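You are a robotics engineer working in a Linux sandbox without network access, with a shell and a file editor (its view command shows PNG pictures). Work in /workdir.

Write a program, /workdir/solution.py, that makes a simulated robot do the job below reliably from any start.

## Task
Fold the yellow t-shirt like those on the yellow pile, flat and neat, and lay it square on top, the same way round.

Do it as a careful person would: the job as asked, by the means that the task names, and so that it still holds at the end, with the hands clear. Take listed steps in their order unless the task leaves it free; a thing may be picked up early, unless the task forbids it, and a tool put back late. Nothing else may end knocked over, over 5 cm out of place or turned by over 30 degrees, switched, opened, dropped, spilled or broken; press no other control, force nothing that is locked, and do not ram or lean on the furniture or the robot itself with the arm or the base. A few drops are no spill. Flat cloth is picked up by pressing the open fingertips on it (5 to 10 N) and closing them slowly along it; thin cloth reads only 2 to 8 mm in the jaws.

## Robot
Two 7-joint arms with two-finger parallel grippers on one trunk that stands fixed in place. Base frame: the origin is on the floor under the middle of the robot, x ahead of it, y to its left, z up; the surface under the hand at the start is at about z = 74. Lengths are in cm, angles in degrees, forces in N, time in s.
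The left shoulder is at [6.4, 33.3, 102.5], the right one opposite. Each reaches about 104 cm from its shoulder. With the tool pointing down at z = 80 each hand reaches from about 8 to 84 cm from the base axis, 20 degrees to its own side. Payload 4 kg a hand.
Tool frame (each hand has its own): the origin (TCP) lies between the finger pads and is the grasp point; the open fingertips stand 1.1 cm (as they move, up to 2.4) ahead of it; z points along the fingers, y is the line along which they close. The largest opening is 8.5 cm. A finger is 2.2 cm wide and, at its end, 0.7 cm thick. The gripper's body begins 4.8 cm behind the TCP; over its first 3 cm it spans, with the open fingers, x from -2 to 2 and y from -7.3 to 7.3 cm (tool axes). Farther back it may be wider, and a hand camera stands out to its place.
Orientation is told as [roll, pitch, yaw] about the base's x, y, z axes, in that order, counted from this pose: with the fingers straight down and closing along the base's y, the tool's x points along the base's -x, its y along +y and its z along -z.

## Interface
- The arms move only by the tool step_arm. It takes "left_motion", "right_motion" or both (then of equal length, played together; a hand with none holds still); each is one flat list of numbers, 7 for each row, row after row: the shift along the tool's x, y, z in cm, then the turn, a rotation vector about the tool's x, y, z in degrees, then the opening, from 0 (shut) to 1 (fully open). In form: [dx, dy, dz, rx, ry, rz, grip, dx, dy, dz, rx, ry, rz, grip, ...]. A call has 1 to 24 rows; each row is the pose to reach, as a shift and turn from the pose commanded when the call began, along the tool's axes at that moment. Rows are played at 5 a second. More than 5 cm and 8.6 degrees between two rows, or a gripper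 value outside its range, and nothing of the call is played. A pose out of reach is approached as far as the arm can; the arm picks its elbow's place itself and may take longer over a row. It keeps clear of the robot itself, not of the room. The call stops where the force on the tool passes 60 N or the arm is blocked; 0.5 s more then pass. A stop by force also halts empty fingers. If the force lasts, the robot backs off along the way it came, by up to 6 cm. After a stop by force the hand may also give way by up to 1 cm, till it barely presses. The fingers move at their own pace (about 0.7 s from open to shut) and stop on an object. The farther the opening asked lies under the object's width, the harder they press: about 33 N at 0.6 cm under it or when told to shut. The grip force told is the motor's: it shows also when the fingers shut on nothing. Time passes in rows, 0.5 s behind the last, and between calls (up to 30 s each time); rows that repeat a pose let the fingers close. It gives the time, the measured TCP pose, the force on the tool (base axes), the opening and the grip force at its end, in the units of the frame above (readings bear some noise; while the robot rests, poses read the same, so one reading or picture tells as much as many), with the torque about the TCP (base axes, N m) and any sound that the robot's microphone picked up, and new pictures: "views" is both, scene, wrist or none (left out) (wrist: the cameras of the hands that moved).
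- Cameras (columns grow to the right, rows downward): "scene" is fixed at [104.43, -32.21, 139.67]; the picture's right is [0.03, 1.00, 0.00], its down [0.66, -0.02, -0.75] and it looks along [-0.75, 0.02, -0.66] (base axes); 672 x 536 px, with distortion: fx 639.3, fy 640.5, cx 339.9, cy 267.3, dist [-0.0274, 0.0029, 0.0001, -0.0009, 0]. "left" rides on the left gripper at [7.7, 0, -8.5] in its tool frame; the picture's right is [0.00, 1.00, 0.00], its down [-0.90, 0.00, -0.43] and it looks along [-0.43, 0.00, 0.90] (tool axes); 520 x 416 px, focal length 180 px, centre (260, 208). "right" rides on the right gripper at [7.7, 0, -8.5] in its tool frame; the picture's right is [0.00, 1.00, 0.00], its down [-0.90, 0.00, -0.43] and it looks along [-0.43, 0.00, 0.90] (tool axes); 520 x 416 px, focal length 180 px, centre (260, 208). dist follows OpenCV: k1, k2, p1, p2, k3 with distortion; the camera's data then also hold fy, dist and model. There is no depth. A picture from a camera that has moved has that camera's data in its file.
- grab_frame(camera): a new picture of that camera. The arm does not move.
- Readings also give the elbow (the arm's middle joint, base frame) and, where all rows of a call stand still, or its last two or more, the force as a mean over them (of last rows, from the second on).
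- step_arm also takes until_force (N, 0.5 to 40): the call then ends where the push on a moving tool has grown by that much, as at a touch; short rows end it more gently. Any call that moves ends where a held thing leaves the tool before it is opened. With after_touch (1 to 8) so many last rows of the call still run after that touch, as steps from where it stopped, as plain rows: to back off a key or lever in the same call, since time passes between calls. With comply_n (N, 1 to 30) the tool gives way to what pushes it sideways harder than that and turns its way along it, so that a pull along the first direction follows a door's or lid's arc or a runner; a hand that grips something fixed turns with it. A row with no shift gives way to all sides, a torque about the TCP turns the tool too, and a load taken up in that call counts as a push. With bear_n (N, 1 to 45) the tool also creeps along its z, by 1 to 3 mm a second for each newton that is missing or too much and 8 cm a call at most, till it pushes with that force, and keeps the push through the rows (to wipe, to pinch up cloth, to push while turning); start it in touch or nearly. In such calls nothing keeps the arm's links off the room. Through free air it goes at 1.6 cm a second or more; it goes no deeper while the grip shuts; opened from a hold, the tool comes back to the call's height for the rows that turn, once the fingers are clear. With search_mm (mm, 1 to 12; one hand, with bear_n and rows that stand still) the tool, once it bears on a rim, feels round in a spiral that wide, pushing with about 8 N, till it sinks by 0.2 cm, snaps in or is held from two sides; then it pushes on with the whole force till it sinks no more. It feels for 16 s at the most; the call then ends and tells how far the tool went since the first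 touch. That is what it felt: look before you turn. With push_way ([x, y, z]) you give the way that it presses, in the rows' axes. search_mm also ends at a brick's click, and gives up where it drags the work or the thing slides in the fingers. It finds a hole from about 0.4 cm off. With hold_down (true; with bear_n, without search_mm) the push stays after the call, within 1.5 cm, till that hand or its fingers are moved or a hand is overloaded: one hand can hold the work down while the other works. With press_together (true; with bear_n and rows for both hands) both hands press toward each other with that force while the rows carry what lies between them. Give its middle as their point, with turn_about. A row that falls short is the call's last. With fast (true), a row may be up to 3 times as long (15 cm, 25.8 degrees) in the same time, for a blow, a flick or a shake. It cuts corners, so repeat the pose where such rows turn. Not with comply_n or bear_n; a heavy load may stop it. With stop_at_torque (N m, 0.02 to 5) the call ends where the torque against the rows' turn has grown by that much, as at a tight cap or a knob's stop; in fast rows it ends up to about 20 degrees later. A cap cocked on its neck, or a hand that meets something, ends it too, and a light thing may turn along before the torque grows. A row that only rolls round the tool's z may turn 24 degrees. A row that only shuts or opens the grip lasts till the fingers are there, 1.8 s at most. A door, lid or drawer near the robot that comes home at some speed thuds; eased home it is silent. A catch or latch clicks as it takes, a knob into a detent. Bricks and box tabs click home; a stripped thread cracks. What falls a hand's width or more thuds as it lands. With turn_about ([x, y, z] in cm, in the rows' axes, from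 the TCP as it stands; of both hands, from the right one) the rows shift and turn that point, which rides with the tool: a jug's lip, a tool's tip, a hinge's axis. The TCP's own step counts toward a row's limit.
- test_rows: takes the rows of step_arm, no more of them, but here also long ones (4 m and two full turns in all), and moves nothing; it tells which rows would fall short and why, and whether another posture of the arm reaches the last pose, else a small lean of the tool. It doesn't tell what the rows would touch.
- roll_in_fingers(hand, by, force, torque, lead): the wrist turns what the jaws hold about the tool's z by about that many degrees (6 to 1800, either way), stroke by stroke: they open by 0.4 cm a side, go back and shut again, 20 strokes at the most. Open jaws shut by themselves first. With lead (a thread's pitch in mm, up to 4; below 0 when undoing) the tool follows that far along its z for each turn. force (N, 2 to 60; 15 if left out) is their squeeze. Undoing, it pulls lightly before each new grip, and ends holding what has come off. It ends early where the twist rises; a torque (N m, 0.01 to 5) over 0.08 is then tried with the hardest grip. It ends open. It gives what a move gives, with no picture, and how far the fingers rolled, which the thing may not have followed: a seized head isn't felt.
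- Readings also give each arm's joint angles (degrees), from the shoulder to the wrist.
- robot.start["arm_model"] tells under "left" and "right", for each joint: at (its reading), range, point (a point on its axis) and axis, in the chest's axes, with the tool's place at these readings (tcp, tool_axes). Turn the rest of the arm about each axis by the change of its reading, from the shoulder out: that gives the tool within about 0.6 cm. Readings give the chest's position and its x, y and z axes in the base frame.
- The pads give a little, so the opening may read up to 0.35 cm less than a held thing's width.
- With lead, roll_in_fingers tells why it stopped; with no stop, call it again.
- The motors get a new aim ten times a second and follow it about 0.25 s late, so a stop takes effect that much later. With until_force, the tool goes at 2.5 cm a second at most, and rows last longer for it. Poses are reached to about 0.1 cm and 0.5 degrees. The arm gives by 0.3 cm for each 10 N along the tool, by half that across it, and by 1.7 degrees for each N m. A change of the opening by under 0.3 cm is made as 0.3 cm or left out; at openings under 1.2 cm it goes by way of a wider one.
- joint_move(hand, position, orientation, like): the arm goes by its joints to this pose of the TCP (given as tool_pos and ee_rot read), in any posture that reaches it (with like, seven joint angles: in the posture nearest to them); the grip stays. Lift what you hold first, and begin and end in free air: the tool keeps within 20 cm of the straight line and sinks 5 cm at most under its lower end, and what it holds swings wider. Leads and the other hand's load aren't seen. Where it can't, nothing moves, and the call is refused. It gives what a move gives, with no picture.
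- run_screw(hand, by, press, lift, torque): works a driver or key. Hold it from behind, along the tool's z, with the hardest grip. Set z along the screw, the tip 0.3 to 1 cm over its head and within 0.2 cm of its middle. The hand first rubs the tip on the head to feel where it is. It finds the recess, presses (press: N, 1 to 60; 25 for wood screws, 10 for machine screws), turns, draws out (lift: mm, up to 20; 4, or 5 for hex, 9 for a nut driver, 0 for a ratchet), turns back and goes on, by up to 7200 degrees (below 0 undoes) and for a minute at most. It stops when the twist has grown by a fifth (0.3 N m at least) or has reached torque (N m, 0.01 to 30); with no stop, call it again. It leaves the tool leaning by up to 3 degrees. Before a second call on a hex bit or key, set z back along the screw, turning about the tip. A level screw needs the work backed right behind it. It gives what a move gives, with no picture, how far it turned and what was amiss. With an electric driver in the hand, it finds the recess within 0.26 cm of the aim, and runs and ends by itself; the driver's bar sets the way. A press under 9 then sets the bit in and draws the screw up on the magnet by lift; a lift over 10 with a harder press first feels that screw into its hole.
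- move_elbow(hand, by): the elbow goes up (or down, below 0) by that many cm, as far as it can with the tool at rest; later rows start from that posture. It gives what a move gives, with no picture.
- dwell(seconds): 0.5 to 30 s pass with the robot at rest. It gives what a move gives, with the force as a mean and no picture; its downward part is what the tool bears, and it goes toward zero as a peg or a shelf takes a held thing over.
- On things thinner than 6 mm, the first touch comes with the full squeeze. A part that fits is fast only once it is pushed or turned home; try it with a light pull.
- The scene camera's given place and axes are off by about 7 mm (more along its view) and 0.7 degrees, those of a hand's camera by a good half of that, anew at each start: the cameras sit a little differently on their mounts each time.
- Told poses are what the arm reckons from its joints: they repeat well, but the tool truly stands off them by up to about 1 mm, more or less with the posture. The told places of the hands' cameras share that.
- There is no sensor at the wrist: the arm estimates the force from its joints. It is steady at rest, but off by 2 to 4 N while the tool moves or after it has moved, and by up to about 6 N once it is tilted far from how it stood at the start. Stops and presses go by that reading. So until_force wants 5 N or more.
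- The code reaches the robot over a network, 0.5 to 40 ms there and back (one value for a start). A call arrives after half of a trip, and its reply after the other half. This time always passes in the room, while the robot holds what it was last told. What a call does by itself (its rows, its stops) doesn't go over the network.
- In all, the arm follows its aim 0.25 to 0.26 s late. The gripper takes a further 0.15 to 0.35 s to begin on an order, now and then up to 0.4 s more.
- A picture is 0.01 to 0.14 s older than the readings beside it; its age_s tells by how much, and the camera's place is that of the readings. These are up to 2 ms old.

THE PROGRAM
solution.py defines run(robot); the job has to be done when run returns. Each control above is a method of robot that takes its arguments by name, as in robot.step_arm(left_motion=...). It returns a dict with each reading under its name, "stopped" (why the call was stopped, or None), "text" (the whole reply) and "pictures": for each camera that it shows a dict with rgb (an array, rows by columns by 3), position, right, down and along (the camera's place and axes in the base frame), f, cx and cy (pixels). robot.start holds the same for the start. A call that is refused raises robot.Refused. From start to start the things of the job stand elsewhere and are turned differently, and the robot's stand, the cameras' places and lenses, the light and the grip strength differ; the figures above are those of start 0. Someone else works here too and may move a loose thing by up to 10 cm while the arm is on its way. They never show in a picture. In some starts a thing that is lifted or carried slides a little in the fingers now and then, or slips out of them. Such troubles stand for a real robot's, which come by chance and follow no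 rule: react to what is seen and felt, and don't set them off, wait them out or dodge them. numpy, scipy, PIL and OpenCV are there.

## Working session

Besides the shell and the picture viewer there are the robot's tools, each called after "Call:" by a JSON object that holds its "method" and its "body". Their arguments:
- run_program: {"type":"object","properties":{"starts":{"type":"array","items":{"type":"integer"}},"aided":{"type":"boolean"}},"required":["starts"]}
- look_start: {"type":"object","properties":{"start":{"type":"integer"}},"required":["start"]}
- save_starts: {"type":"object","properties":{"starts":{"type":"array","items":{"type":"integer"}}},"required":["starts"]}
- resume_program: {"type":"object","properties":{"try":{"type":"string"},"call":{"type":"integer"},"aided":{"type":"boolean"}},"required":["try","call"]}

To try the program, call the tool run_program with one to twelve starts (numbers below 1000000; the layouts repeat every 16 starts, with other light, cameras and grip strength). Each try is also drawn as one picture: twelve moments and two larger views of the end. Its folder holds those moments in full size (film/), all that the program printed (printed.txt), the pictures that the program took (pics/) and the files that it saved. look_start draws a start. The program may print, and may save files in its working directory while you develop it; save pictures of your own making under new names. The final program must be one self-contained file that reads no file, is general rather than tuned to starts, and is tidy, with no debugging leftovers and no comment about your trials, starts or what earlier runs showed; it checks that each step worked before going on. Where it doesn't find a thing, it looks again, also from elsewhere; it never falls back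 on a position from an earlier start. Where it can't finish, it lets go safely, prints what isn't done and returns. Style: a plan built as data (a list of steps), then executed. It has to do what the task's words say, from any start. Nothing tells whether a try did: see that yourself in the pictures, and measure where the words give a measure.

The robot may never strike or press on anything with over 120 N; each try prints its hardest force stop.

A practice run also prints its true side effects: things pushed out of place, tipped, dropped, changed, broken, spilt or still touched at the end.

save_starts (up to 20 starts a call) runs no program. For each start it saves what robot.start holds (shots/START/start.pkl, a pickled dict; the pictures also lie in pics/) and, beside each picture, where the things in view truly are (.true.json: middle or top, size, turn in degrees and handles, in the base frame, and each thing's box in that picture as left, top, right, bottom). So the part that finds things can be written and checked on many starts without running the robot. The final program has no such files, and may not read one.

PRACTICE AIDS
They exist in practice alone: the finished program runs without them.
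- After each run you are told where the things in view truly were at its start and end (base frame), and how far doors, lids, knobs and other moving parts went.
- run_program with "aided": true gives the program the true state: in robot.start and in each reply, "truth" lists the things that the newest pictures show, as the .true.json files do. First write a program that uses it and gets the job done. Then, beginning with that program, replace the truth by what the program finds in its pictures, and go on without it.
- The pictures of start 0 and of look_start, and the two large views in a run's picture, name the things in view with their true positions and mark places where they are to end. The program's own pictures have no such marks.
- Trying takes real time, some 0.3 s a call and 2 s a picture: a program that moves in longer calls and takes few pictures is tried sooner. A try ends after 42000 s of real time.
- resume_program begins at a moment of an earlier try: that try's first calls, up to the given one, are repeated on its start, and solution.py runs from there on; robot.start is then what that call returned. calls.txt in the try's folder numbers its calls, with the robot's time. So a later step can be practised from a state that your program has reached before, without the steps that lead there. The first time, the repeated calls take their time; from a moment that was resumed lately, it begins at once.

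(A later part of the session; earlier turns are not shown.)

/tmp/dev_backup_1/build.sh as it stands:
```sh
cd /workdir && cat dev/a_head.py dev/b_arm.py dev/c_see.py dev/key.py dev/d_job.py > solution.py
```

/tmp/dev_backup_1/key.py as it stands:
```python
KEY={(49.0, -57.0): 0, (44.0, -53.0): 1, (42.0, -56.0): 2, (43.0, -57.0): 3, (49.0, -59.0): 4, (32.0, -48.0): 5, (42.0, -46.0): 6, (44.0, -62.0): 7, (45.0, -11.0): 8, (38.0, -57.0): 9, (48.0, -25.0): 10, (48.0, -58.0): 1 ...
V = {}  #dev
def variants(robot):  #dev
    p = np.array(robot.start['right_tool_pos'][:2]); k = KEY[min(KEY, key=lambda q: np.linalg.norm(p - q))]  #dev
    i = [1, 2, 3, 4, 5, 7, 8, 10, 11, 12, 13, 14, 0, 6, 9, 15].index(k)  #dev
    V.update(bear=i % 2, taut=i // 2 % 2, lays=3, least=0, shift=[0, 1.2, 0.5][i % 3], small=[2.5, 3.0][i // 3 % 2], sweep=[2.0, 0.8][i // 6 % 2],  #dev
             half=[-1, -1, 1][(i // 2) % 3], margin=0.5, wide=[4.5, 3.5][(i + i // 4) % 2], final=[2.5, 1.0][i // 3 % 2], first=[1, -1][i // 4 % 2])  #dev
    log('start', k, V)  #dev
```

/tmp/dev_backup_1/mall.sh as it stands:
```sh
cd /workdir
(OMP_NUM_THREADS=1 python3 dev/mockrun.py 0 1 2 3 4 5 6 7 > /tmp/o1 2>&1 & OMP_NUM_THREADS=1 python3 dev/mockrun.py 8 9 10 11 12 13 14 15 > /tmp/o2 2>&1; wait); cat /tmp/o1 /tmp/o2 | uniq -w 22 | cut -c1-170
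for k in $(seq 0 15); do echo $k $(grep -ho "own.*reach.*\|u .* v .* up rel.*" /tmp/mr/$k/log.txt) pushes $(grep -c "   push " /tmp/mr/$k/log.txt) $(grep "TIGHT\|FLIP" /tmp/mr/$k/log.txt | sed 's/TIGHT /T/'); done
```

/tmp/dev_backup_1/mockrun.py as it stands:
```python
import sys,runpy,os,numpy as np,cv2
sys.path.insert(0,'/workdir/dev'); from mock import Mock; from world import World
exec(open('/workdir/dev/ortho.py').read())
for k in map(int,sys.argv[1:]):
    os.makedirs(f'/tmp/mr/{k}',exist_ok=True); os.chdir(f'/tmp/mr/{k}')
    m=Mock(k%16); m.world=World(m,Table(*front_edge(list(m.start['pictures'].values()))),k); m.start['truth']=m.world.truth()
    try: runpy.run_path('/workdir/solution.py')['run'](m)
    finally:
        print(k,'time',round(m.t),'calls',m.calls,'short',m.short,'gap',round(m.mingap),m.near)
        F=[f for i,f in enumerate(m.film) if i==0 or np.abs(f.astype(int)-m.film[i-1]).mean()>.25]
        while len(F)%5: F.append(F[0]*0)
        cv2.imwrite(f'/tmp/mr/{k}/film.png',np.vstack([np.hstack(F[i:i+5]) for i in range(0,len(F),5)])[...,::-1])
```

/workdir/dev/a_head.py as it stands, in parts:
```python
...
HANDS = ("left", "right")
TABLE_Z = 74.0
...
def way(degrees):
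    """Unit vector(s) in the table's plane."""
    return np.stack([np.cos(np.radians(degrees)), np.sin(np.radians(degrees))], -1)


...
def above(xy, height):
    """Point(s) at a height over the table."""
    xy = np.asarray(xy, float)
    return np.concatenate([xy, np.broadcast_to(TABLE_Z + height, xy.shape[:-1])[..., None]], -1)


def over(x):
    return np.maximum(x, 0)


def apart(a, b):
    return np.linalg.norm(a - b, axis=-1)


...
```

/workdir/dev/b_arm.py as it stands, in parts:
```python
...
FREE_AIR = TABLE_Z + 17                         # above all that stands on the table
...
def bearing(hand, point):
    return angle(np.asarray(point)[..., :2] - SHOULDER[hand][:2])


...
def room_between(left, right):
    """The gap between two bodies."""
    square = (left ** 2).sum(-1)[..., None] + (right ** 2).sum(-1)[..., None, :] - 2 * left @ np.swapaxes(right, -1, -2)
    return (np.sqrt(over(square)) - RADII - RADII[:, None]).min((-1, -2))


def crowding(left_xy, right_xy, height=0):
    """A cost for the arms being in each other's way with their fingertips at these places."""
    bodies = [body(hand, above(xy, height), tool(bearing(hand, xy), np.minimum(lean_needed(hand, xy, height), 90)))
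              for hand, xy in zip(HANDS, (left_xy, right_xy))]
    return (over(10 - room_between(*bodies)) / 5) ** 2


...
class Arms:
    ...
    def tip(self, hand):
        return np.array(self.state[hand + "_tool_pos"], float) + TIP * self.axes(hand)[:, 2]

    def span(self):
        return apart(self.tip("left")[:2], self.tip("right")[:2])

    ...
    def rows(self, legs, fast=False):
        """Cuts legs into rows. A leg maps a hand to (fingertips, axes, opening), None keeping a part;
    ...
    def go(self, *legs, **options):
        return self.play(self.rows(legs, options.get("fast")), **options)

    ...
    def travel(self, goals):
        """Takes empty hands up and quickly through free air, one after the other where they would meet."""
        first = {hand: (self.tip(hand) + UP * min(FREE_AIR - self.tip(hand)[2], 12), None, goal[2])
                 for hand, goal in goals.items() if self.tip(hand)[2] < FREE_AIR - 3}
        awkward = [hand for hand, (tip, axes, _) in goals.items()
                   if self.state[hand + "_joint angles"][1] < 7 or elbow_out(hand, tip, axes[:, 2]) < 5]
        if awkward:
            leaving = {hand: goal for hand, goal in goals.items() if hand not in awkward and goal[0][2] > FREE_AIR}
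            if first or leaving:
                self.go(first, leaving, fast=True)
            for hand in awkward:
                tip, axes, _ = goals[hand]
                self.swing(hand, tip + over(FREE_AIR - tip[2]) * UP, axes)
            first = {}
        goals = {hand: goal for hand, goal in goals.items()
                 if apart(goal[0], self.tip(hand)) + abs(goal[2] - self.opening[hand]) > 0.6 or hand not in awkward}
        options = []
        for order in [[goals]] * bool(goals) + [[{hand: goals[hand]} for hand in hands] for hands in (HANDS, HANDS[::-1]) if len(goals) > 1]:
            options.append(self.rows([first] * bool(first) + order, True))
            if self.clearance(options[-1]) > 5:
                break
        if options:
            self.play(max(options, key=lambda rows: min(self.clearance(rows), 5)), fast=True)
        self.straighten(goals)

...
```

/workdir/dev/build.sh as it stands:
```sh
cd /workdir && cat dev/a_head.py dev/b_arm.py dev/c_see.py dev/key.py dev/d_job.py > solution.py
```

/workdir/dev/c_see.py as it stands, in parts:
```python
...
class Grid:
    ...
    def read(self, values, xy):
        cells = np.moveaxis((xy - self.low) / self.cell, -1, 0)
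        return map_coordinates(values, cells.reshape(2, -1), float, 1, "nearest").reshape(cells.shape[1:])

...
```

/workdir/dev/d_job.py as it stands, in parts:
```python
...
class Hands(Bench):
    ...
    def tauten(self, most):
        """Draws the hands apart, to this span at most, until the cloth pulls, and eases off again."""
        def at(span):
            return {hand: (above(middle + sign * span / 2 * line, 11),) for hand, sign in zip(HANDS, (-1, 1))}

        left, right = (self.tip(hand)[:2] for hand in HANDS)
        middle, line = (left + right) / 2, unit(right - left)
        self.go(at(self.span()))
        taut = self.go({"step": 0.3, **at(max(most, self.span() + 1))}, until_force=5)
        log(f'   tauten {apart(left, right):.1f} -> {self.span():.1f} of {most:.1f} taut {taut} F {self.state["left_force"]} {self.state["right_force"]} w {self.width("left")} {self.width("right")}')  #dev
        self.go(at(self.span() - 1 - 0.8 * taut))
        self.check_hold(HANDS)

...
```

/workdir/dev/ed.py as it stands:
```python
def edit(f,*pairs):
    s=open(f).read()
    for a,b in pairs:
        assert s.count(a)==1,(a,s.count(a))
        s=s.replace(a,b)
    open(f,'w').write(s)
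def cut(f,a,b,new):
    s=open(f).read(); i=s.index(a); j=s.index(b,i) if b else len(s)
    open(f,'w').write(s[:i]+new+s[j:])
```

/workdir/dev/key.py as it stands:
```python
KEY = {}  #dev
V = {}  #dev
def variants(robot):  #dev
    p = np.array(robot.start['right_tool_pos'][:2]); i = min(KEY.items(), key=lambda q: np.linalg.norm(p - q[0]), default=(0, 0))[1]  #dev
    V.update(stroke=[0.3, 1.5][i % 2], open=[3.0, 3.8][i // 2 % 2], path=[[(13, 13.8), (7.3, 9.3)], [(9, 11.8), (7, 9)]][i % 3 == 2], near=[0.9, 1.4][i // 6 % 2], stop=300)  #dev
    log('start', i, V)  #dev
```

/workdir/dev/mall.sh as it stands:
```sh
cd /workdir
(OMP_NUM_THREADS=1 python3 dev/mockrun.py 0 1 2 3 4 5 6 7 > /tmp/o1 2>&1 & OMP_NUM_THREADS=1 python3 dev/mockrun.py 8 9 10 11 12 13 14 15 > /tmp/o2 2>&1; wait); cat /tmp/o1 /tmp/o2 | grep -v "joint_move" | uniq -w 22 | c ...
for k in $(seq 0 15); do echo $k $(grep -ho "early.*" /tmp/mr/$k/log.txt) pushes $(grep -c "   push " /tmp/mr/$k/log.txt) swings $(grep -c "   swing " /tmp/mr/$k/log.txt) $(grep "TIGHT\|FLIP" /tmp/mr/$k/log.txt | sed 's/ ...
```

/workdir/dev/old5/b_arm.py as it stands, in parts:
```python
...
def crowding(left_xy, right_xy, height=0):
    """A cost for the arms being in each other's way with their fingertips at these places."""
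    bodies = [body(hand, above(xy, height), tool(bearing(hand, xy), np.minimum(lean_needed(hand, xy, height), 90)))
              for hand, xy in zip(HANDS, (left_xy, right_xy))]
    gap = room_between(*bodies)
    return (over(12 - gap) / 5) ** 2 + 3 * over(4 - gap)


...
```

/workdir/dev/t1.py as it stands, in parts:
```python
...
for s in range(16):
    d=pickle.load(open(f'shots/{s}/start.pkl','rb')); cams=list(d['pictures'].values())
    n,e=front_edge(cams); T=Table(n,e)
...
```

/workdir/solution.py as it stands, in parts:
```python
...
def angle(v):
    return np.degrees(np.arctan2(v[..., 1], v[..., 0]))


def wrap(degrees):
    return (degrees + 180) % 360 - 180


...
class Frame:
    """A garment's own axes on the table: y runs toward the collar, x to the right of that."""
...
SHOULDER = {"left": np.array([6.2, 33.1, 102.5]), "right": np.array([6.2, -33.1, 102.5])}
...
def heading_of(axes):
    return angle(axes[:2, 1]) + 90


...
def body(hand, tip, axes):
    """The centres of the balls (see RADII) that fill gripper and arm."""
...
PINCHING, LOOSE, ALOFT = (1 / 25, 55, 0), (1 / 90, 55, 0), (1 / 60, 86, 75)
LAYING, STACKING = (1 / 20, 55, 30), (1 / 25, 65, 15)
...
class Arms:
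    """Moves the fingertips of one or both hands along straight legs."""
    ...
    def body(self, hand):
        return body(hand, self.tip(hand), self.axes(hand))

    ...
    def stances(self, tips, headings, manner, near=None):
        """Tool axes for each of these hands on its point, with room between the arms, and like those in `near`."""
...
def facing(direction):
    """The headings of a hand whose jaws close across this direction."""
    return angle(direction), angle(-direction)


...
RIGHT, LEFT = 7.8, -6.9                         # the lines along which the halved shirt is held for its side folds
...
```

```bash
cd /workdir; python3 - <<'E'
import pickle
exec(open('dev/ed.py').read())
K={tuple(pickle.load(open(f'shots/{s}/start.pkl','rb'))['right_tool_pos'][:2]):i for i,s in enumerate([48, 49, 50, 51, 53, 54, 56, 57, 58, 61, 62, 63])}
K={tuple(map(float,k)):v for k,v in K.items()}
print(K)
edit('dev/key.py',('KEY = {}',f'KEY = {K}'))
edit('dev/d_job.py',('self.go(at(self.span() - 1 - 0.8 * taut))','self.go(at(max(self.span() - 1 - 0.8 * taut, apart(left, right))))'))
E
bash dev/build.sh; bash dev/mall.sh; for k in $(seq 0 15); do grep -h "PLACES\|HALVED at\|SETBACK" /tmp/mr/$k/log.txt | cut -c1-170; done
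```

```text
{(47.76, -58.13): 0, (37.4, -55.98): 1, (37.13, -57.29): 2, (47.6, -58.26): 3, (37.94, -54.07): 4, (47.9, -53.13): 5, (44.58, -11.33): 6, (41.23, -44.64): 7, (47.33, -26.71): 8, (43.37, -46.7): 9, (49.07, -53.36): 10, (46.8, -33.68): 11}
The shirt lies folded on the pile.
0 time 186 calls 150 short 0 gap 15 {}
The shirt lies folded on the pile.
1 time 222 calls 169 short 0 gap 16 {}
The shirt lies folded on the pile.
2 time 227 calls 171 short 0 gap 15 {}
The shirt lies folded on the pile.
3 time 246 calls 182 short 0 gap 17 {}
The shirt lies folded on the pile.
4 time 298 calls 210 short 0 gap 17 {}
The shirt lies folded on the pile.
5 time 250 calls 185 short 0 gap 17 {}
The shirt lies folded on the pile.
6 time 224 calls 169 short 0 gap 17 {}
The shirt lies folded on the pile.
7 time 226 calls 170 short 0 gap 18 {}
The shirt lies folded on the pile.
8 time 232 calls 169 short 0 gap 12 {46: 12, 52: 13}
The shirt lies folded on the pile.
9 time 271 calls 188 short 0 gap 17 {}
The shirt lies folded on the pile.
10 time 217 calls 166 short 0 gap 15 {}
The shirt lies folded on the pile.
11 time 224 calls 171 short 0 gap 15 {}
The shirt lies folded on the pile.
12 time 229 calls 170 short 0 gap 17 {}
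The shirt lies folded on the pile.
13 time 220 calls 168 short 0 gap 19 {}
The shirt lies folded on the pile.
14 time 230 calls 170 short 0 gap 17 {}
The shirt lies folded on the pile.
15 time 236 calls 173 short 0 gap 16 {}
0 early 0.0 late 0.5 pushes 0 swings 0 T96 3.5
1 early 0.0 late 0.5 pushes 2 swings 1
2 early 0.0 late 0.5 pushes 2 swings 2
3 early 0.0 late 0.5 pushes 2 swings 1
4 early 0.0 late 0.5 pushes 4 swings 1
5 early 6.8 late 0.8 pushes 4 swings 1
6 early 0.0 late 3.5 pushes 2 swings 1
7 early 0.0 late 0.5 pushes 2 swings 2
8 early 0.0 late 17.4 pushes 2 swings 1 T46 -2.1 T51 3.3 T52 2.7 T53 3.3 T125 1.6 T126 3.3
9 early 0.0 late 0.5 pushes 4 swings 2
10 early 0.0 late 0.5 pushes 2 swings 0
11 early 0.0 late 0.5 pushes 2 swings 2
12 early 0.0 late 2.8 pushes 2 swings 2
13 early 0.0 late 0.5 pushes 2 swings 0
14 early 16.9 late 1.3 pushes 2 swings 0
15 early 0.0 late 47.8 pushes 2 swings 2
   PLACES spot [-0.4, 23.0] up 80 cost 1.4; pile [36.9, 20.1] up -18 to [36.9, 20.1] own [0.0, 0.0] cost 1.1 lean 32; early 0.0 late 0.5
   HALVED at [-1.9, 21.6] up 25
   PLACES spot [6.1, 22.8] up 85 cost 1.2; pile [49.6, 30.7] up -10 to [44.4, 15.7] own [-2.4, -15.7] cost 3.8 lean 34; early 0.0 late 0.5
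   HALVED at [4.5, 21.4] up 30
   PLACES spot [6.1, 21.7] up 80 cost 1.5; pile [47.6, 27.1] up -33 to [42.3, 14.7] own [2.4, -13.2] cost 3.3 lean 26; early 0.0 late 0.5
   HALVED at [1.7, 20.4] up 25
   PLACES spot [3.2, 22.7] up 85 cost 1.3; pile [43.3, 35.3] up -6 to [41.3, 16.7] own [0.0, -18.6] cost 3.9 lean 34; early 0.0 late 0.5
   HALVED at [4.5, 21.3] up 30
   PLACES spot [0.2, 22.7] up 85 cost 1.9; pile [51.8, 34.9] up 8 to [36.6, 14.2] own [-17.9, -18.5] cost 5.5 lean 38; early 0.0 late 0.5
   HALVED at [-1.3, 21.3] up 35
   PLACES spot [4.4, 24.6] up 85 cost 2.2; pile [45.8, 23.9] up 27 to [39.8, 13.6] own [-10.1, -6.4] cost 5.3 lean 50; early 6.8 late 0.8
   HALVED at [1.5, 18.9] up 20
   PLACES spot [-1.6, 23.2] up 85 cost 1.6; pile [35.4, 29.2] up 10 to [35.7, 16.9] own [-1.9, -12.2] cost 3.3 lean 34; early 0.0 late 3.5
   HALVED at [-1.8, 20.4] up 25
   PLACES spot [3.3, 23.2] up 85 cost 2.0; pile [49.2, 23.8] up -18 to [45.5, 13.7] own [-0.5, -10.8] cost 3.8 lean 38; early 0.0 late 0.5
   HALVED at [8.8, 20.4] up 25
   PLACES spot [33.7, 24.8] up 0 cost 15.8; pile [55.5, 19.9] up -1 to [65.2, 19.1] own [9.7, -0.6] cost 3.2 lean 36; early 0.0 late 17.4
   HALVED at [31.7, 20.9] up -25
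   PLACES spot [1.6, 24.0] up 90 cost 1.9; pile [57.3, 34.6] up 1 to [39.7, 15.1] own [-18.1, -19.0] cost 5.7 lean 40; early 0.0 late 0.5
   HALVED at [2.9, 19.8] up 25
   PLACES spot [42.6, 23.5] up 75 cost 4.3; pile [81.2, 18.3] up -15 to [79.1, 12.9] own [-0.7, -5.7] cost 4.0 lean 48; early 0.0 late 0.5
   HALVED at [44.5, 19.6] up -20
   PLACES spot [3.8, 22.0] up 80 cost 1.2; pile [46.3, 28.9] up -29 to [40.5, 15.6] own [1.4, -14.4] cost 3.2 lean 24; early 0.0 late 0.5
   HALVED at [0.9, 22.0] up 25
   PLACES spot [7.5, 22.8] up 85 cost 1.5; pile [43.9, 30.8] up -6 to [44.5, 13.6] own [2.3, -17.1] cost 4.2 lean 40; early 0.0 late 2.8
   HALVED at [7.4, 19.9] up 25
   PLACES spot [1.0, 22.3] up 80 cost 1.1; pile [44.8, 34.1] up 4 to [43.7, 19.2] own [-2.2, -14.9] cost 4.3 lean 46; early 0.0 late 0.5
   HALVED at [3.7, 22.3] up 35
   PLACES spot [6.7, 24.5] up 85 cost 2.2; pile [60.2, 22.9] up 28 to [40.5, 11.7] own [-22.7, -0.5] cost 5.9 lean 50; early 16.9 late 1.3
   HALVED at [0.9, 21.6] up 40
   PLACES spot [4.6, 22.1] up 80 cost 1.0; pile [20.0, 34.6] up -32 to [40.2, 16.5] own [26.7, -4.8] cost 4.1 lean 24; early 0.0 late 47.8
   HALVED at [0.3, 20.7] up 25
```

```bash
cd /workdir; cut -c1-200 /tmp/mr/8/log.txt | grep -v "truth\|swing\|done\|  F \[" | sed -n '12,200p' | grep -B6 -A6 TIGHT; grep -A3 "laid\|drawn" runs/012_start40/log.txt | grep -v truth | head -24 | cut -c1-160; grep TIGHT runs/012_start40/log.txt
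```

```text
   best frame cost 2.4
[41] laid, turn 61 t=60.6 
    l: [90.1, 34.8, 75.8] head 31 lean 28 roll 0 F[0, 0, 0] w0.46 q[8, 75, 13, 30, 5, 53, -40] 
    r: [75.4, -6.7, 75.5] head 81 lean 12 roll 0 F[0, 0, 0] w0.46 q[14, 74, -9, 28, -2, 73, 65]
== open the shirt out t=62.5 call 43
   corner True [14.3, 25.0] 26.2 effort 0.7 area 915
   TIGHT 46 -2.1
   pinch right at [65.7, 35.1, 75.1] head 69 lean 40 shift 0.0 touch (-0.42, np.float64(9.4)) F 0 14.9 width 0.46 t=70.4
   TIGHT 51 3.3
   TIGHT 52 2.7
   tauten 24.4 -> 28.9 of 30.5 taut True F [0, 0, 0] [0, 0, 0] w 0.46 0.46
   TIGHT 53 3.3
[55] laid, turn 91 t=84.1 
    l: [57.3, 13.4, 74.9] head 69 lean 0 roll 0 F[0, 0, 0] w0.46 q[26, 50, 9, 84, -9, 47, -82] 
    r: [57.5, -13.7, 74.9] head 111 lean 0 roll 0 F[0, 0, 0] w0.46 q[13, 51, -13, 83, 13, 48, 80]
== see how the shirt lies t=86.0 call 57
[59] t=88.5 FLAT top 0.45 max 1.6 low 0.41 wrinkles 0.02 area 1566 print 97 at [0.0, 27.3] collar 0.0 middle [-0.2, 25.1] turn 0 slack 1.00
   holds [('shoulder', np.float64(0.6), [[-13.4, 39.1], [13.6, 38.9]]), ('hem', np.float64(0.0), [[-14.0, 1.1], [14.0, 1.1]])]
--
    r: [78.7, -39.2, 82.6] head 0 lean 20 roll 0 F[0, 0, 0] w0.46 q[-7, 53, -2, 64, -1, 44, 6]
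[118] laid, turn 24 t=166.1 
    l: [61.0, -38.8, 83.1] head -22 lean 50 roll -0 F[0, 0, 0] w0.46 q[75, 76, 48, 38, -14, 35, -46] 
    r: [78.7, -39.2, 82.6] head 0 lean 20 roll 0 F[0, 0, 0] w0.46 q[-7, 53, -2, 64, -1, 44, 6]
== check the first side fold t=167.8 call 120
== fold the left side under t=174.8 call 124
   TIGHT 125 1.6
   TIGHT 126 3.3
   pinch left at [60.7, -25.3, 81.5] head -1 lean 40 shift 1.9 touch (0.55, np.float64(7.6)) F 0 13.1 width 0.46 t=182.3
   pinch right at [78.7, -25.7, 81.2] head -1 lean 20 shift 1.9 touch (0.55, np.float64(7.5)) F 0 11.9 width 0.46 t=182.3
   held at [[-4.6, -9.9], [-4.6, 8.1]]
[133] on pile t=184.8 
    l: [60.4, -39.1, 94.0] head -3 lean 26 roll 30 F[0, 0, 0] w0.46 q[57, 62, 7, 33, 3, 44, -63] 
    r: [78.4, -39.5, 94.0] head 5 lean 15 roll -15 F[0, 0, 0] w0.46 q[-17, 56, -11, 38, -10, 76, 16]
[31] drawn out by right neck t=71.0 
    l: [55.3, 50.4, 106.0] head 20 lean 12 roll 0 F[-0.6, -0.2, 0.7] w8.53 q[-19, 20, 2, 77, -1, 71, 1] 
    r: [50.9, 4.1, 84.9] head 40 lean -0 roll 0 F[0.4, -1.3, -0.2] w0.27 q[35, 46, -8, 70, 7, 64, -4]
--
[43] laid, turn 92 t=100.4 
    l: [82.1, 26.5, 75.5] head 45 lean 16 roll 0 F[-1.8, -2.4, 0.7] w0.31 q[10, 73, -2, 30, 16, 68, -61] 
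    r: [89.6, -18.6, 75.8] head 40 lean 30 roll 0 F[-1.4, 0.0, 1.3] w0.27 q[0, 76, -14, 30, -6, 51, 42]
--
[55] laid, turn 48 t=133.3 
    l: [57.3, 16.5, 75.3] head 72 lean 0 roll 0 F[-1.2, -4.5, 1.1] w0.27 q[20, 48, 3, 86, -4, 46, -87] 
    r: [57.7, -11.6, 74.9] head 84 lean 0 roll 1 F[-0.3, 1.7, 1.9] w0.27 q[6, 55, -30, 82, 31, 52, 39]
== spread the shirt face up t=135.8 call 57
--
[69] laid, turn -2 t=169.7 
    l: [92.9, 17.4, 75.2] head -30 lean 34 roll 0 F[-1.7, -1.7, 1.0] w0.37 q[1, 79, -22, 28, 7, 44, 28] 
    r: [92.7, -14.1, 75.2] head 41 lean 38 roll -0 F[-0.7, 0.6, -0.4] w0.31 q[0, 81, -26, 27, 1, 44, 43]
[72] t=175.2 FLAT top 0.32 max 1.0 low 0.76 wrinkles 0.12 area 1419 print 84 at [0.2, 26.8] middle [0.9, 24.5] turn -3
--
[82] laid, turn 3 t=198.9 
    l: [53.3, 20.6, 75.2] head -71 lean 0 roll 0 F[-0.4, -1.4, 1.2] w0.31 q[3, 46, -18, 97, 20, 41, 40] 
    r: [53.0, -8.6, 75.3] head 88 lean 0 roll 0 F[0.4, 1.9, 2.3] w0.31 q[7, 54, -37, 87, 38, 52, 32]
== check the halved shirt t=201.8 call 84
--
[108] drawn out by right None t=244.8 
```

```bash
cd /workdir; python3 - <<'E'
exec(open('dev/ed.py').read())
edit('dev/b_arm.py',
('''    return (over(10 - room_between(*bodies)) / 5) ** 2
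''','''    gap = room_between(*bodies)
    return (over(10 - gap) / 5) ** 2 + over(4 - gap)
'''),
('''        options = []
        for order in [[goals]] * bool(goals) + [[{hand: goals[hand]} for hand in hands] for hands in (HANDS, HANDS[::-1]) if len(goals) > 1]:
            options.append(self.rows([first] * bool(first) + order, True))
''','''        if len(goals) > 1:
            orders = [[goals]] + [[{hand: goals[hand]} for hand in hands] for hands in (HANDS, HANDS[::-1])]
        else:
            orders = [legs for hand, (tip, *rest) in goals.items() for legs in (
                [goals], [{hand: (above(tip[:2] - 20 * way(bearing(hand, tip)), max(tip[2], FREE_AIR) - TABLE_Z), *rest)}, goals])]
        options = []
        for order in orders:
            options.append(self.rows([first] * bool(first) + order, True))
'''),
('one after the other where they would meet','one after the other or by a detour where they would meet'))
E
bash dev/build.sh; (OMP_NUM_THREADS=1 python3 dev/mockrun.py 8 5 & OMP_NUM_THREADS=1 python3 dev/mockrun.py 10 14; wait) 2>&1 | grep -v joint_move; for k in 8 10 5 14; do grep -h "TIGHT\|PLACES\|HALVED at\|SETBACK" /tmp/mr/$k/log.txt | cut -c1-170; done;  grep -A2 "laid" /tmp/mr/5/log.txt | cut -c1-150; grep "pinch" /tmp/mr/5/log.txt | tail -4 | cut -c1-100
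```

```text
The shirt lies folded on the pile.
8 time 238 calls 170 short 0 gap 13 {125: 13}
The shirt lies folded on the pile.
5 time 250 calls 185 short 0 gap 17 {}
Could not spread the shirt: the shirt does not come to lie flat.
Could not see how the shirt lies: the shirt does not come to lie flat.
The shirt lies folded on the pile.
10 time 299 calls 227 short 0 gap 16 {}
The shirt lies folded on the pile.
14 time 230 calls 170 short 0 gap 17 {}
   PLACES spot [35.7, 24.8] up 0 cost 18.3; pile [55.5, 19.9] up -1 to [66.6, 17.6] own [11.2, -2.1] cost 3.2 lean 36; early 0.2 late 25.7
   HALVED at [31.7, 20.9] up -30
   TIGHT 125 1.6
   TIGHT 126 3.3
   PLACES spot [44.6, 23.6] up 75 cost 4.8; pile [81.2, 18.3] up -15 to [79.1, 12.9] own [-0.7, -5.7] cost 4.0 lean 48; early 2.3 late 1.2
   SETBACK the shirt does not come to lie flat
   SETBACK the shirt does not come to lie flat
   HALVED at [44.5, 23.6] up -15
   PLACES spot [4.4, 24.6] up 85 cost 2.2; pile [45.8, 23.9] up 27 to [39.8, 13.6] own [-10.1, -6.4] cost 5.3 lean 50; early 6.8 late 0.8
   HALVED at [1.5, 18.9] up 20
   PLACES spot [6.7, 24.5] up 85 cost 2.2; pile [60.2, 22.9] up 28 to [40.5, 11.7] own [-22.7, -0.5] cost 5.9 lean 50; early 16.9 late 1.3
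   HALVED at [0.9, 21.6] up 40
[32] laid, turn 61 t=41.3 
    l: [72.4, -17.6, 75.8] head -8 lean 26 roll -0 F[0, 0, 0] w0.46 q[46, 75, 12, 29, 5, 55, -39] 
    r: [87.3, -59.8, 75.8] head 2 lean 28 roll 0 F[0, 0, 0] w0.46 q[-24, 76, -8, 29, -5, 50, 28]
--
[46] laid, turn 88 t=62.6 
    l: [48.7, -40.9, 75.4] head -60 lean 26 roll -0 F[0, 0, 0] w0.46 q[60, 74, 0, 31, 0, 48, 0] 
    r: [66.6, -62.7, 74.9] head 64 lean 0 roll 0 F[0, 0, 0] w0.46 q[-29, 66, -7, 46, 7, 68, 87]
--
[61] laid, turn -2 t=85.1 
    l: [76.3, -18.7, 75.4] head -46 lean 30 roll 0 F[0, 0, 0] w0.46 q[33, 76, -5, 30, -2, 45, 15] 
    r: [93.8, -39.8, 75.5] head -25 lean 34 roll 0 F[0, 0, 0] w0.46 q[4, 76, 13, 31, 5, 42, -32]
--
[74] laid, turn 0 t=106.9 
    l: [48.9, -41.3, 75.4] head -50 lean 28 roll 0 F[0, 0, 0] w0.46 q[63, 74, 6, 33, 1, 45, -13] 
    r: [66.4, -62.4, 74.9] head -50 lean 0 roll 0 F[0, 0, 0] w0.46 q[-26, 65, 1, 48, -1, 67, -24]
--
[85] laid, turn -67 t=126.5 
    l: [67.7, -16.4, 75.7] head -95 lean 30 roll 0 F[0, 0, 0] w0.46 q[39, 81, 59, 30, 92, -80, -93] 
    r: [54.8, -43.2, 75.1] head -95 lean 0 roll 0 F[0, 0, 0] w0.46 q[-8, 45, 6, 95, -7, 40, -77]
--
[127] laid, turn 9 t=179.4 
    l: [28.4, -60.4, 83.1] head -87 lean 50 roll -0 F[0, 0, 0] w0.46 q[70, 77, -12, 29, -6, 27, 23] 
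    r: [44.3, -65.5, 82.4] head -17 lean 10 roll -0 F[0, 0, 0] w0.46 q[-46, 34, -4, 102, -4, 35, 29]
--
[145] laid, turn 3 t=194.2 
    l: [30.2, -47.2, 82.9] head -93 lean 40 roll 0 F[0, 0, 0] w0.46 q[59, 62, -19, 58, -6, 26, 35] 
    r: [47.7, -52.9, 82.3] head -15 lean -2 roll 0 F[0, 0, 0] w0.46 q[-27, 35, -2, 98, 2, 49, 8]
   pinch left at [59.7, -37.3, 75.3] head -83 lean 40 shift 1.5 touch (-0.42, np.float64(4.2)) F 0 1
   pinch right at [76.1, -44.6, 74.6] head -25 lean 1 shift 0.0 touch (-0.42, np.float64(3.8)) F 0 8
   pinch left at [30.6, -47.2, 81.5] head -93 lean 40 shift 0.4 touch (0.55, np.float64(8.8)) F 0 14
   pinch right at [48.0, -52.1, 80.8] head -18 lean -2 shift 1.5 touch (0.55, np.float64(9.7)) F 0 1
```

```bash
cd /tmp/mr; cat > /tmp/tw.py <<'E'
import runpy,numpy as np
G=runpy.run_path('/workdir/solution.py'); globals().update(G)
class R: pass
import pickle
r=R(); r.start=pickle.load(open('/workdir/shots/5/start.pkl','rb'))
A=Arms(r); into=way(-45.); T=Frame(SHOULDER['left'][:2]+72*into,into)
for up in (28,10,0,-15,-30):
  for u in (45,40,35,30,25,20):
    out=[]
    for v in (13,17):
        P=Frame(T.at(u,v),way(-45.+up))
        for x,man,h in ((LEFT,PINCHING,6.8),(7,STACKING,8.2)):
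            tips={'left':above(P.at(x,-10.3),h),'right':above(P.at(x,7.8),h)}
            S=A.stances(tips,{k:facing(P.up) for k in HANDS},man)
            gap=room_between(*(body(k,tips[k],S[k]) for k in HANDS))
            f=lambda k:f"{wrap(heading_of(S[k])-angle(P.up)):4.0f}/{np.degrees(np.arcsin(S[k][2,0])):3.0f}/{np.degrees(np.arcsin(S[k][2,1])):3.0f}"
            out.append(f"L{f('left')} R{f('right')} g{gap:3.0f}")
    print(up,u,' | '.join(out))
E
python3 /tmp/tw.py
```

```text
28 45 L -99/ 38/  0 R   0/-12/  0 g 10 | L -83/ 58/  0 R   0/  0/  0 g  9 | L -88/ 40/  0 R   0/-12/  0 g 10 | L -72/ 64/  0 R   0/  0/  0 g  7
28 40 L-106/ 38/  0 R   0/-12/  0 g  9 | L -81/ 50/  0 R   0/  0/  0 g  9 | L -75/ 40/  0 R   0/-12/  0 g 10 | L -70/ 54/  0 R   0/ 10/  0 g  8
28 35 L-103/ 30/  0 R   0/-12/  0 g  9 | L -78/ 50/  0 R   0/  0/  0 g  9 | L -72/ 40/  0 R   0/ -2/  0 g  9 | L -67/ 48/  0 R   0/  0/  0 g  8
28 30 L -50/ 30/  0 R   0/ -2/  0 g  8 | L -65/ 40/  0 R   0/  0/  0 g  8 | L -49/ 30/  0 R   0/  0/  0 g  7 | L -64/ 42/  0 R   0/  0/  0 g  8
28 25 L -46/ 30/  0 R   0/-12/  0 g  9 | L -52/ 38/ 15 R  -0/-12/  0 g  9 | L -45/ 30/  0 R   0/ -2/  0 g  8 | L -51/ 36/ 15 R   0/-12/  0 g  9
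28 20 L -32/ 30/  0 R   0/ -2/  0 g  8 | L -29/ 29/ 15 R  -0/ -2/  0 g  7 | L -32/ 30/  0 R   0/ -2/  0 g  8 | L -28/ 29/ 15 R   0/ -2/  0 g  7
10 45 L -59/ 40/  0 R   0/ -2/  0 g  9 | L -55/ 48/ 15 R   0/  0/  0 g  8 | L -47/ 40/  0 R   0/  0/  0 g  9 | L -54/ 53/ 15 R   0/  0/  0 g 10
10 40 L -45/ 30/  0 R   0/ -2/  0 g  8 | L -63/ 50/  0 R   0/  0/  0 g 10 | L -54/ 40/  0 R   0/  0/  0 g  9 | L -61/ 50/  0 R   0/  0/  0 g 10
10 35 L -32/ 30/  0 R   0/ -2/  0 g  8 | L -40/ 38/ 15 R   0/ -2/  0 g  9 | L -31/ 30/  0 R   0/  0/  0 g  8 | L -59/ 50/  0 R   0/  0/  0 g 10
10 30 L -29/ 30/  0 R   0/-12/  0 g 10 | L -27/ 29/ 15 R   0/ -2/  0 g  7 | L -28/ 30/  0 R   0/-12/  0 g  9 | L -46/ 40/  0 R   0/  0/  0 g  9
10 25 L  -5/ 30/  0 R   0/  0/  0 g  8 | L -14/ 29/ 15 R   0/  0/  0 g  8 | L -14/ 30/  0 R   0/ -2/  0 g  9 | L -13/ 27/ 15 R   0/  0/  0 g  8
10 20 L   0/ 30/  0 R   0/  0/  0 g  9 | L -11/ 29/ 15 R   0/ -2/  0 g  9 | L   0/ 30/  0 R   0/  0/  0 g  9 | L -10/ 29/ 15 R   0/ -2/  0 g  9
0 45 L -37/ 30/  0 R   0/  0/  0 g  8 | L -65/ 48/  0 R  -0/  0/  0 g 10 | L -36/ 32/  0 R   0/  0/  0 g  8 | L -53/ 50/  0 R  -0/  0/  0 g  9
0 40 L -24/ 30/  0 R  -0/  0/  0 g  8 | L -42/ 36/ 15 R   0/-12/  0 g 10 | L -23/ 30/  0 R   0/  0/  0 g  8 | L -51/ 50/  0 R  -0/  0/  0 g 11
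0 35 L -21/ 30/  0 R   0/ -2/  0 g  9 | L -19/ 29/ 15 R   0/  0/  0 g  7 | L -20/ 30/  0 R   0/ -2/  0 g  9 | L -28/ 38/ 15 R   0/  0/  0 g  9
0 30 L   0/ 30/  0 R   0/  0/  0 g  8 | L -16/ 29/ 15 R  -0/ -2/  0 g  9 | L   0/ 30/  0 R   0/  0/  0 g  8 | L -15/ 29/ 15 R   0/ -2/  0 g  9
0 25 L   0/ 30/  0 R   0/  0/  0 g  9 | L   0/ 29/ 15 R   0/ -2/  0 g  9 | L   0/ 30/  0 R  -0/  0/  0 g  9 | L   0/ 29/ 15 R   0/  0/  0 g  9
0 20 L  -0/ 20/  0 R   0/-12/  0 g  9 | L   0/ 19/ 15 R   0/-12/  0 g  9 | L   0/ 30/  0 R   0/  0/  0 g  9 | L   0/ 29/ 15 R   0/ -2/  0 g  9
-15 45 L -10/ 30/  0 R   0/  0/  0 g  8 | L -29/ 38/ 15 R   0/  0/  0 g  9 | L  -9/ 32/  0 R   0/  0/  0 g  8 | L -37/ 50/  0 R   0/  0/  0 g 10
-15 40 L   0/ 30/  0 R   0/  0/  0 g  8 | L -36/ 40/  0 R   0/  0/  0 g 10 | L  -6/ 30/  0 R   0/ -2/  0 g  9 | L -15/ 38/ 15 R   0/  0/  0 g 10
-15 35 L   0/ 30/  0 R   0/  0/  0 g  9 | L  -3/ 29/ 15 R   0/ -2/  0 g  9 | L   0/ 30/  0 R   0/  0/  0 g  9 | L   0/ 29/ 15 R   0/ -2/  0 g  9
-15 30 L   0/ 30/  0 R   0/  0/  0 g  9 | L   0/ 29/ 15 R   0/ -2/  0 g  9 | L   0/ 30/  0 R   0/  0/  0 g  9 | L   0/ 29/ 15 R   0/ -2/  0 g  9
-15 25 L   0/ 30/  0 R   0/  0/  0 g  9 | L   0/ 30/  0 R   0/  0/  0 g  9 | L   0/ 30/  0 R   0/  0/  0 g  9 | L   0/ 30/  0 R   0/  0/  0 g  9
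-15 20 L   0/ 30/  0 R   0/  0/  0 g  9 | L   0/ 30/  0 R  -0/  0/  0 g  9 | L   0/ 30/  0 R   0/  0/  0 g  9 | L   0/ 30/  0 R   0/  0/  0 g  9
-30 45 L   0/ 30/  0 R  -0/  0/  0 g  9 | L  -0/ 27/ 15 R  -0/  0/  0 g  8 | L   0/ 36/  0 R  -0/  0/  0 g 10 | L  -0/ 35/ 15 R  -0/  0/  0 g  9
-30 40 L  -0/ 30/  0 R  -0/  0/  0 g  9 | L  -0/ 29/ 15 R  -0/ -2/  0 g  9 | L  -0/ 34/  0 R  -0/  0/  0 g 10 | L  -8/ 32/  0 R   0/  0/  0 g  8
-30 35 L  -0/ 30/  0 R  -0/  0/  0 g  9 | L   0/ 30/  0 R  -0/  0/  0 g  8 | L  -0/ 32/  0 R  -0/  0/  0 g  9 | L   0/ 30/  0 R  -0/  0/  0 g  9
-30 30 L  -0/ 30/  0 R  -0/  0/  0 g  9 | L  -0/ 30/  0 R  -0/  0/  0 g  9 | L  -0/ 30/  0 R  -0/  0/  0 g  9 | L   0/ 30/  0 R  -0/  0/  0 g  9
-30 25 L  -0/ 30/  0 R  -0/  0/  0 g  9 | L  -0/ 30/  0 R  -0/  0/  0 g  9 | L  -0/ 30/  0 R  -0/  0/  0 g  9 | L  -0/ 30/  0 R  -0/  0/  0 g  9
-30 20 L  -0/ 30/  0 R  -0/  0/  0 g  9 | L  -0/ 30/  0 R  -0/  0/  0 g  9 | L  -0/ 30/  0 R  -0/  0/  0 g  9 | L  -0/ 30/  0 R  -0/  0/  0 g  9
```

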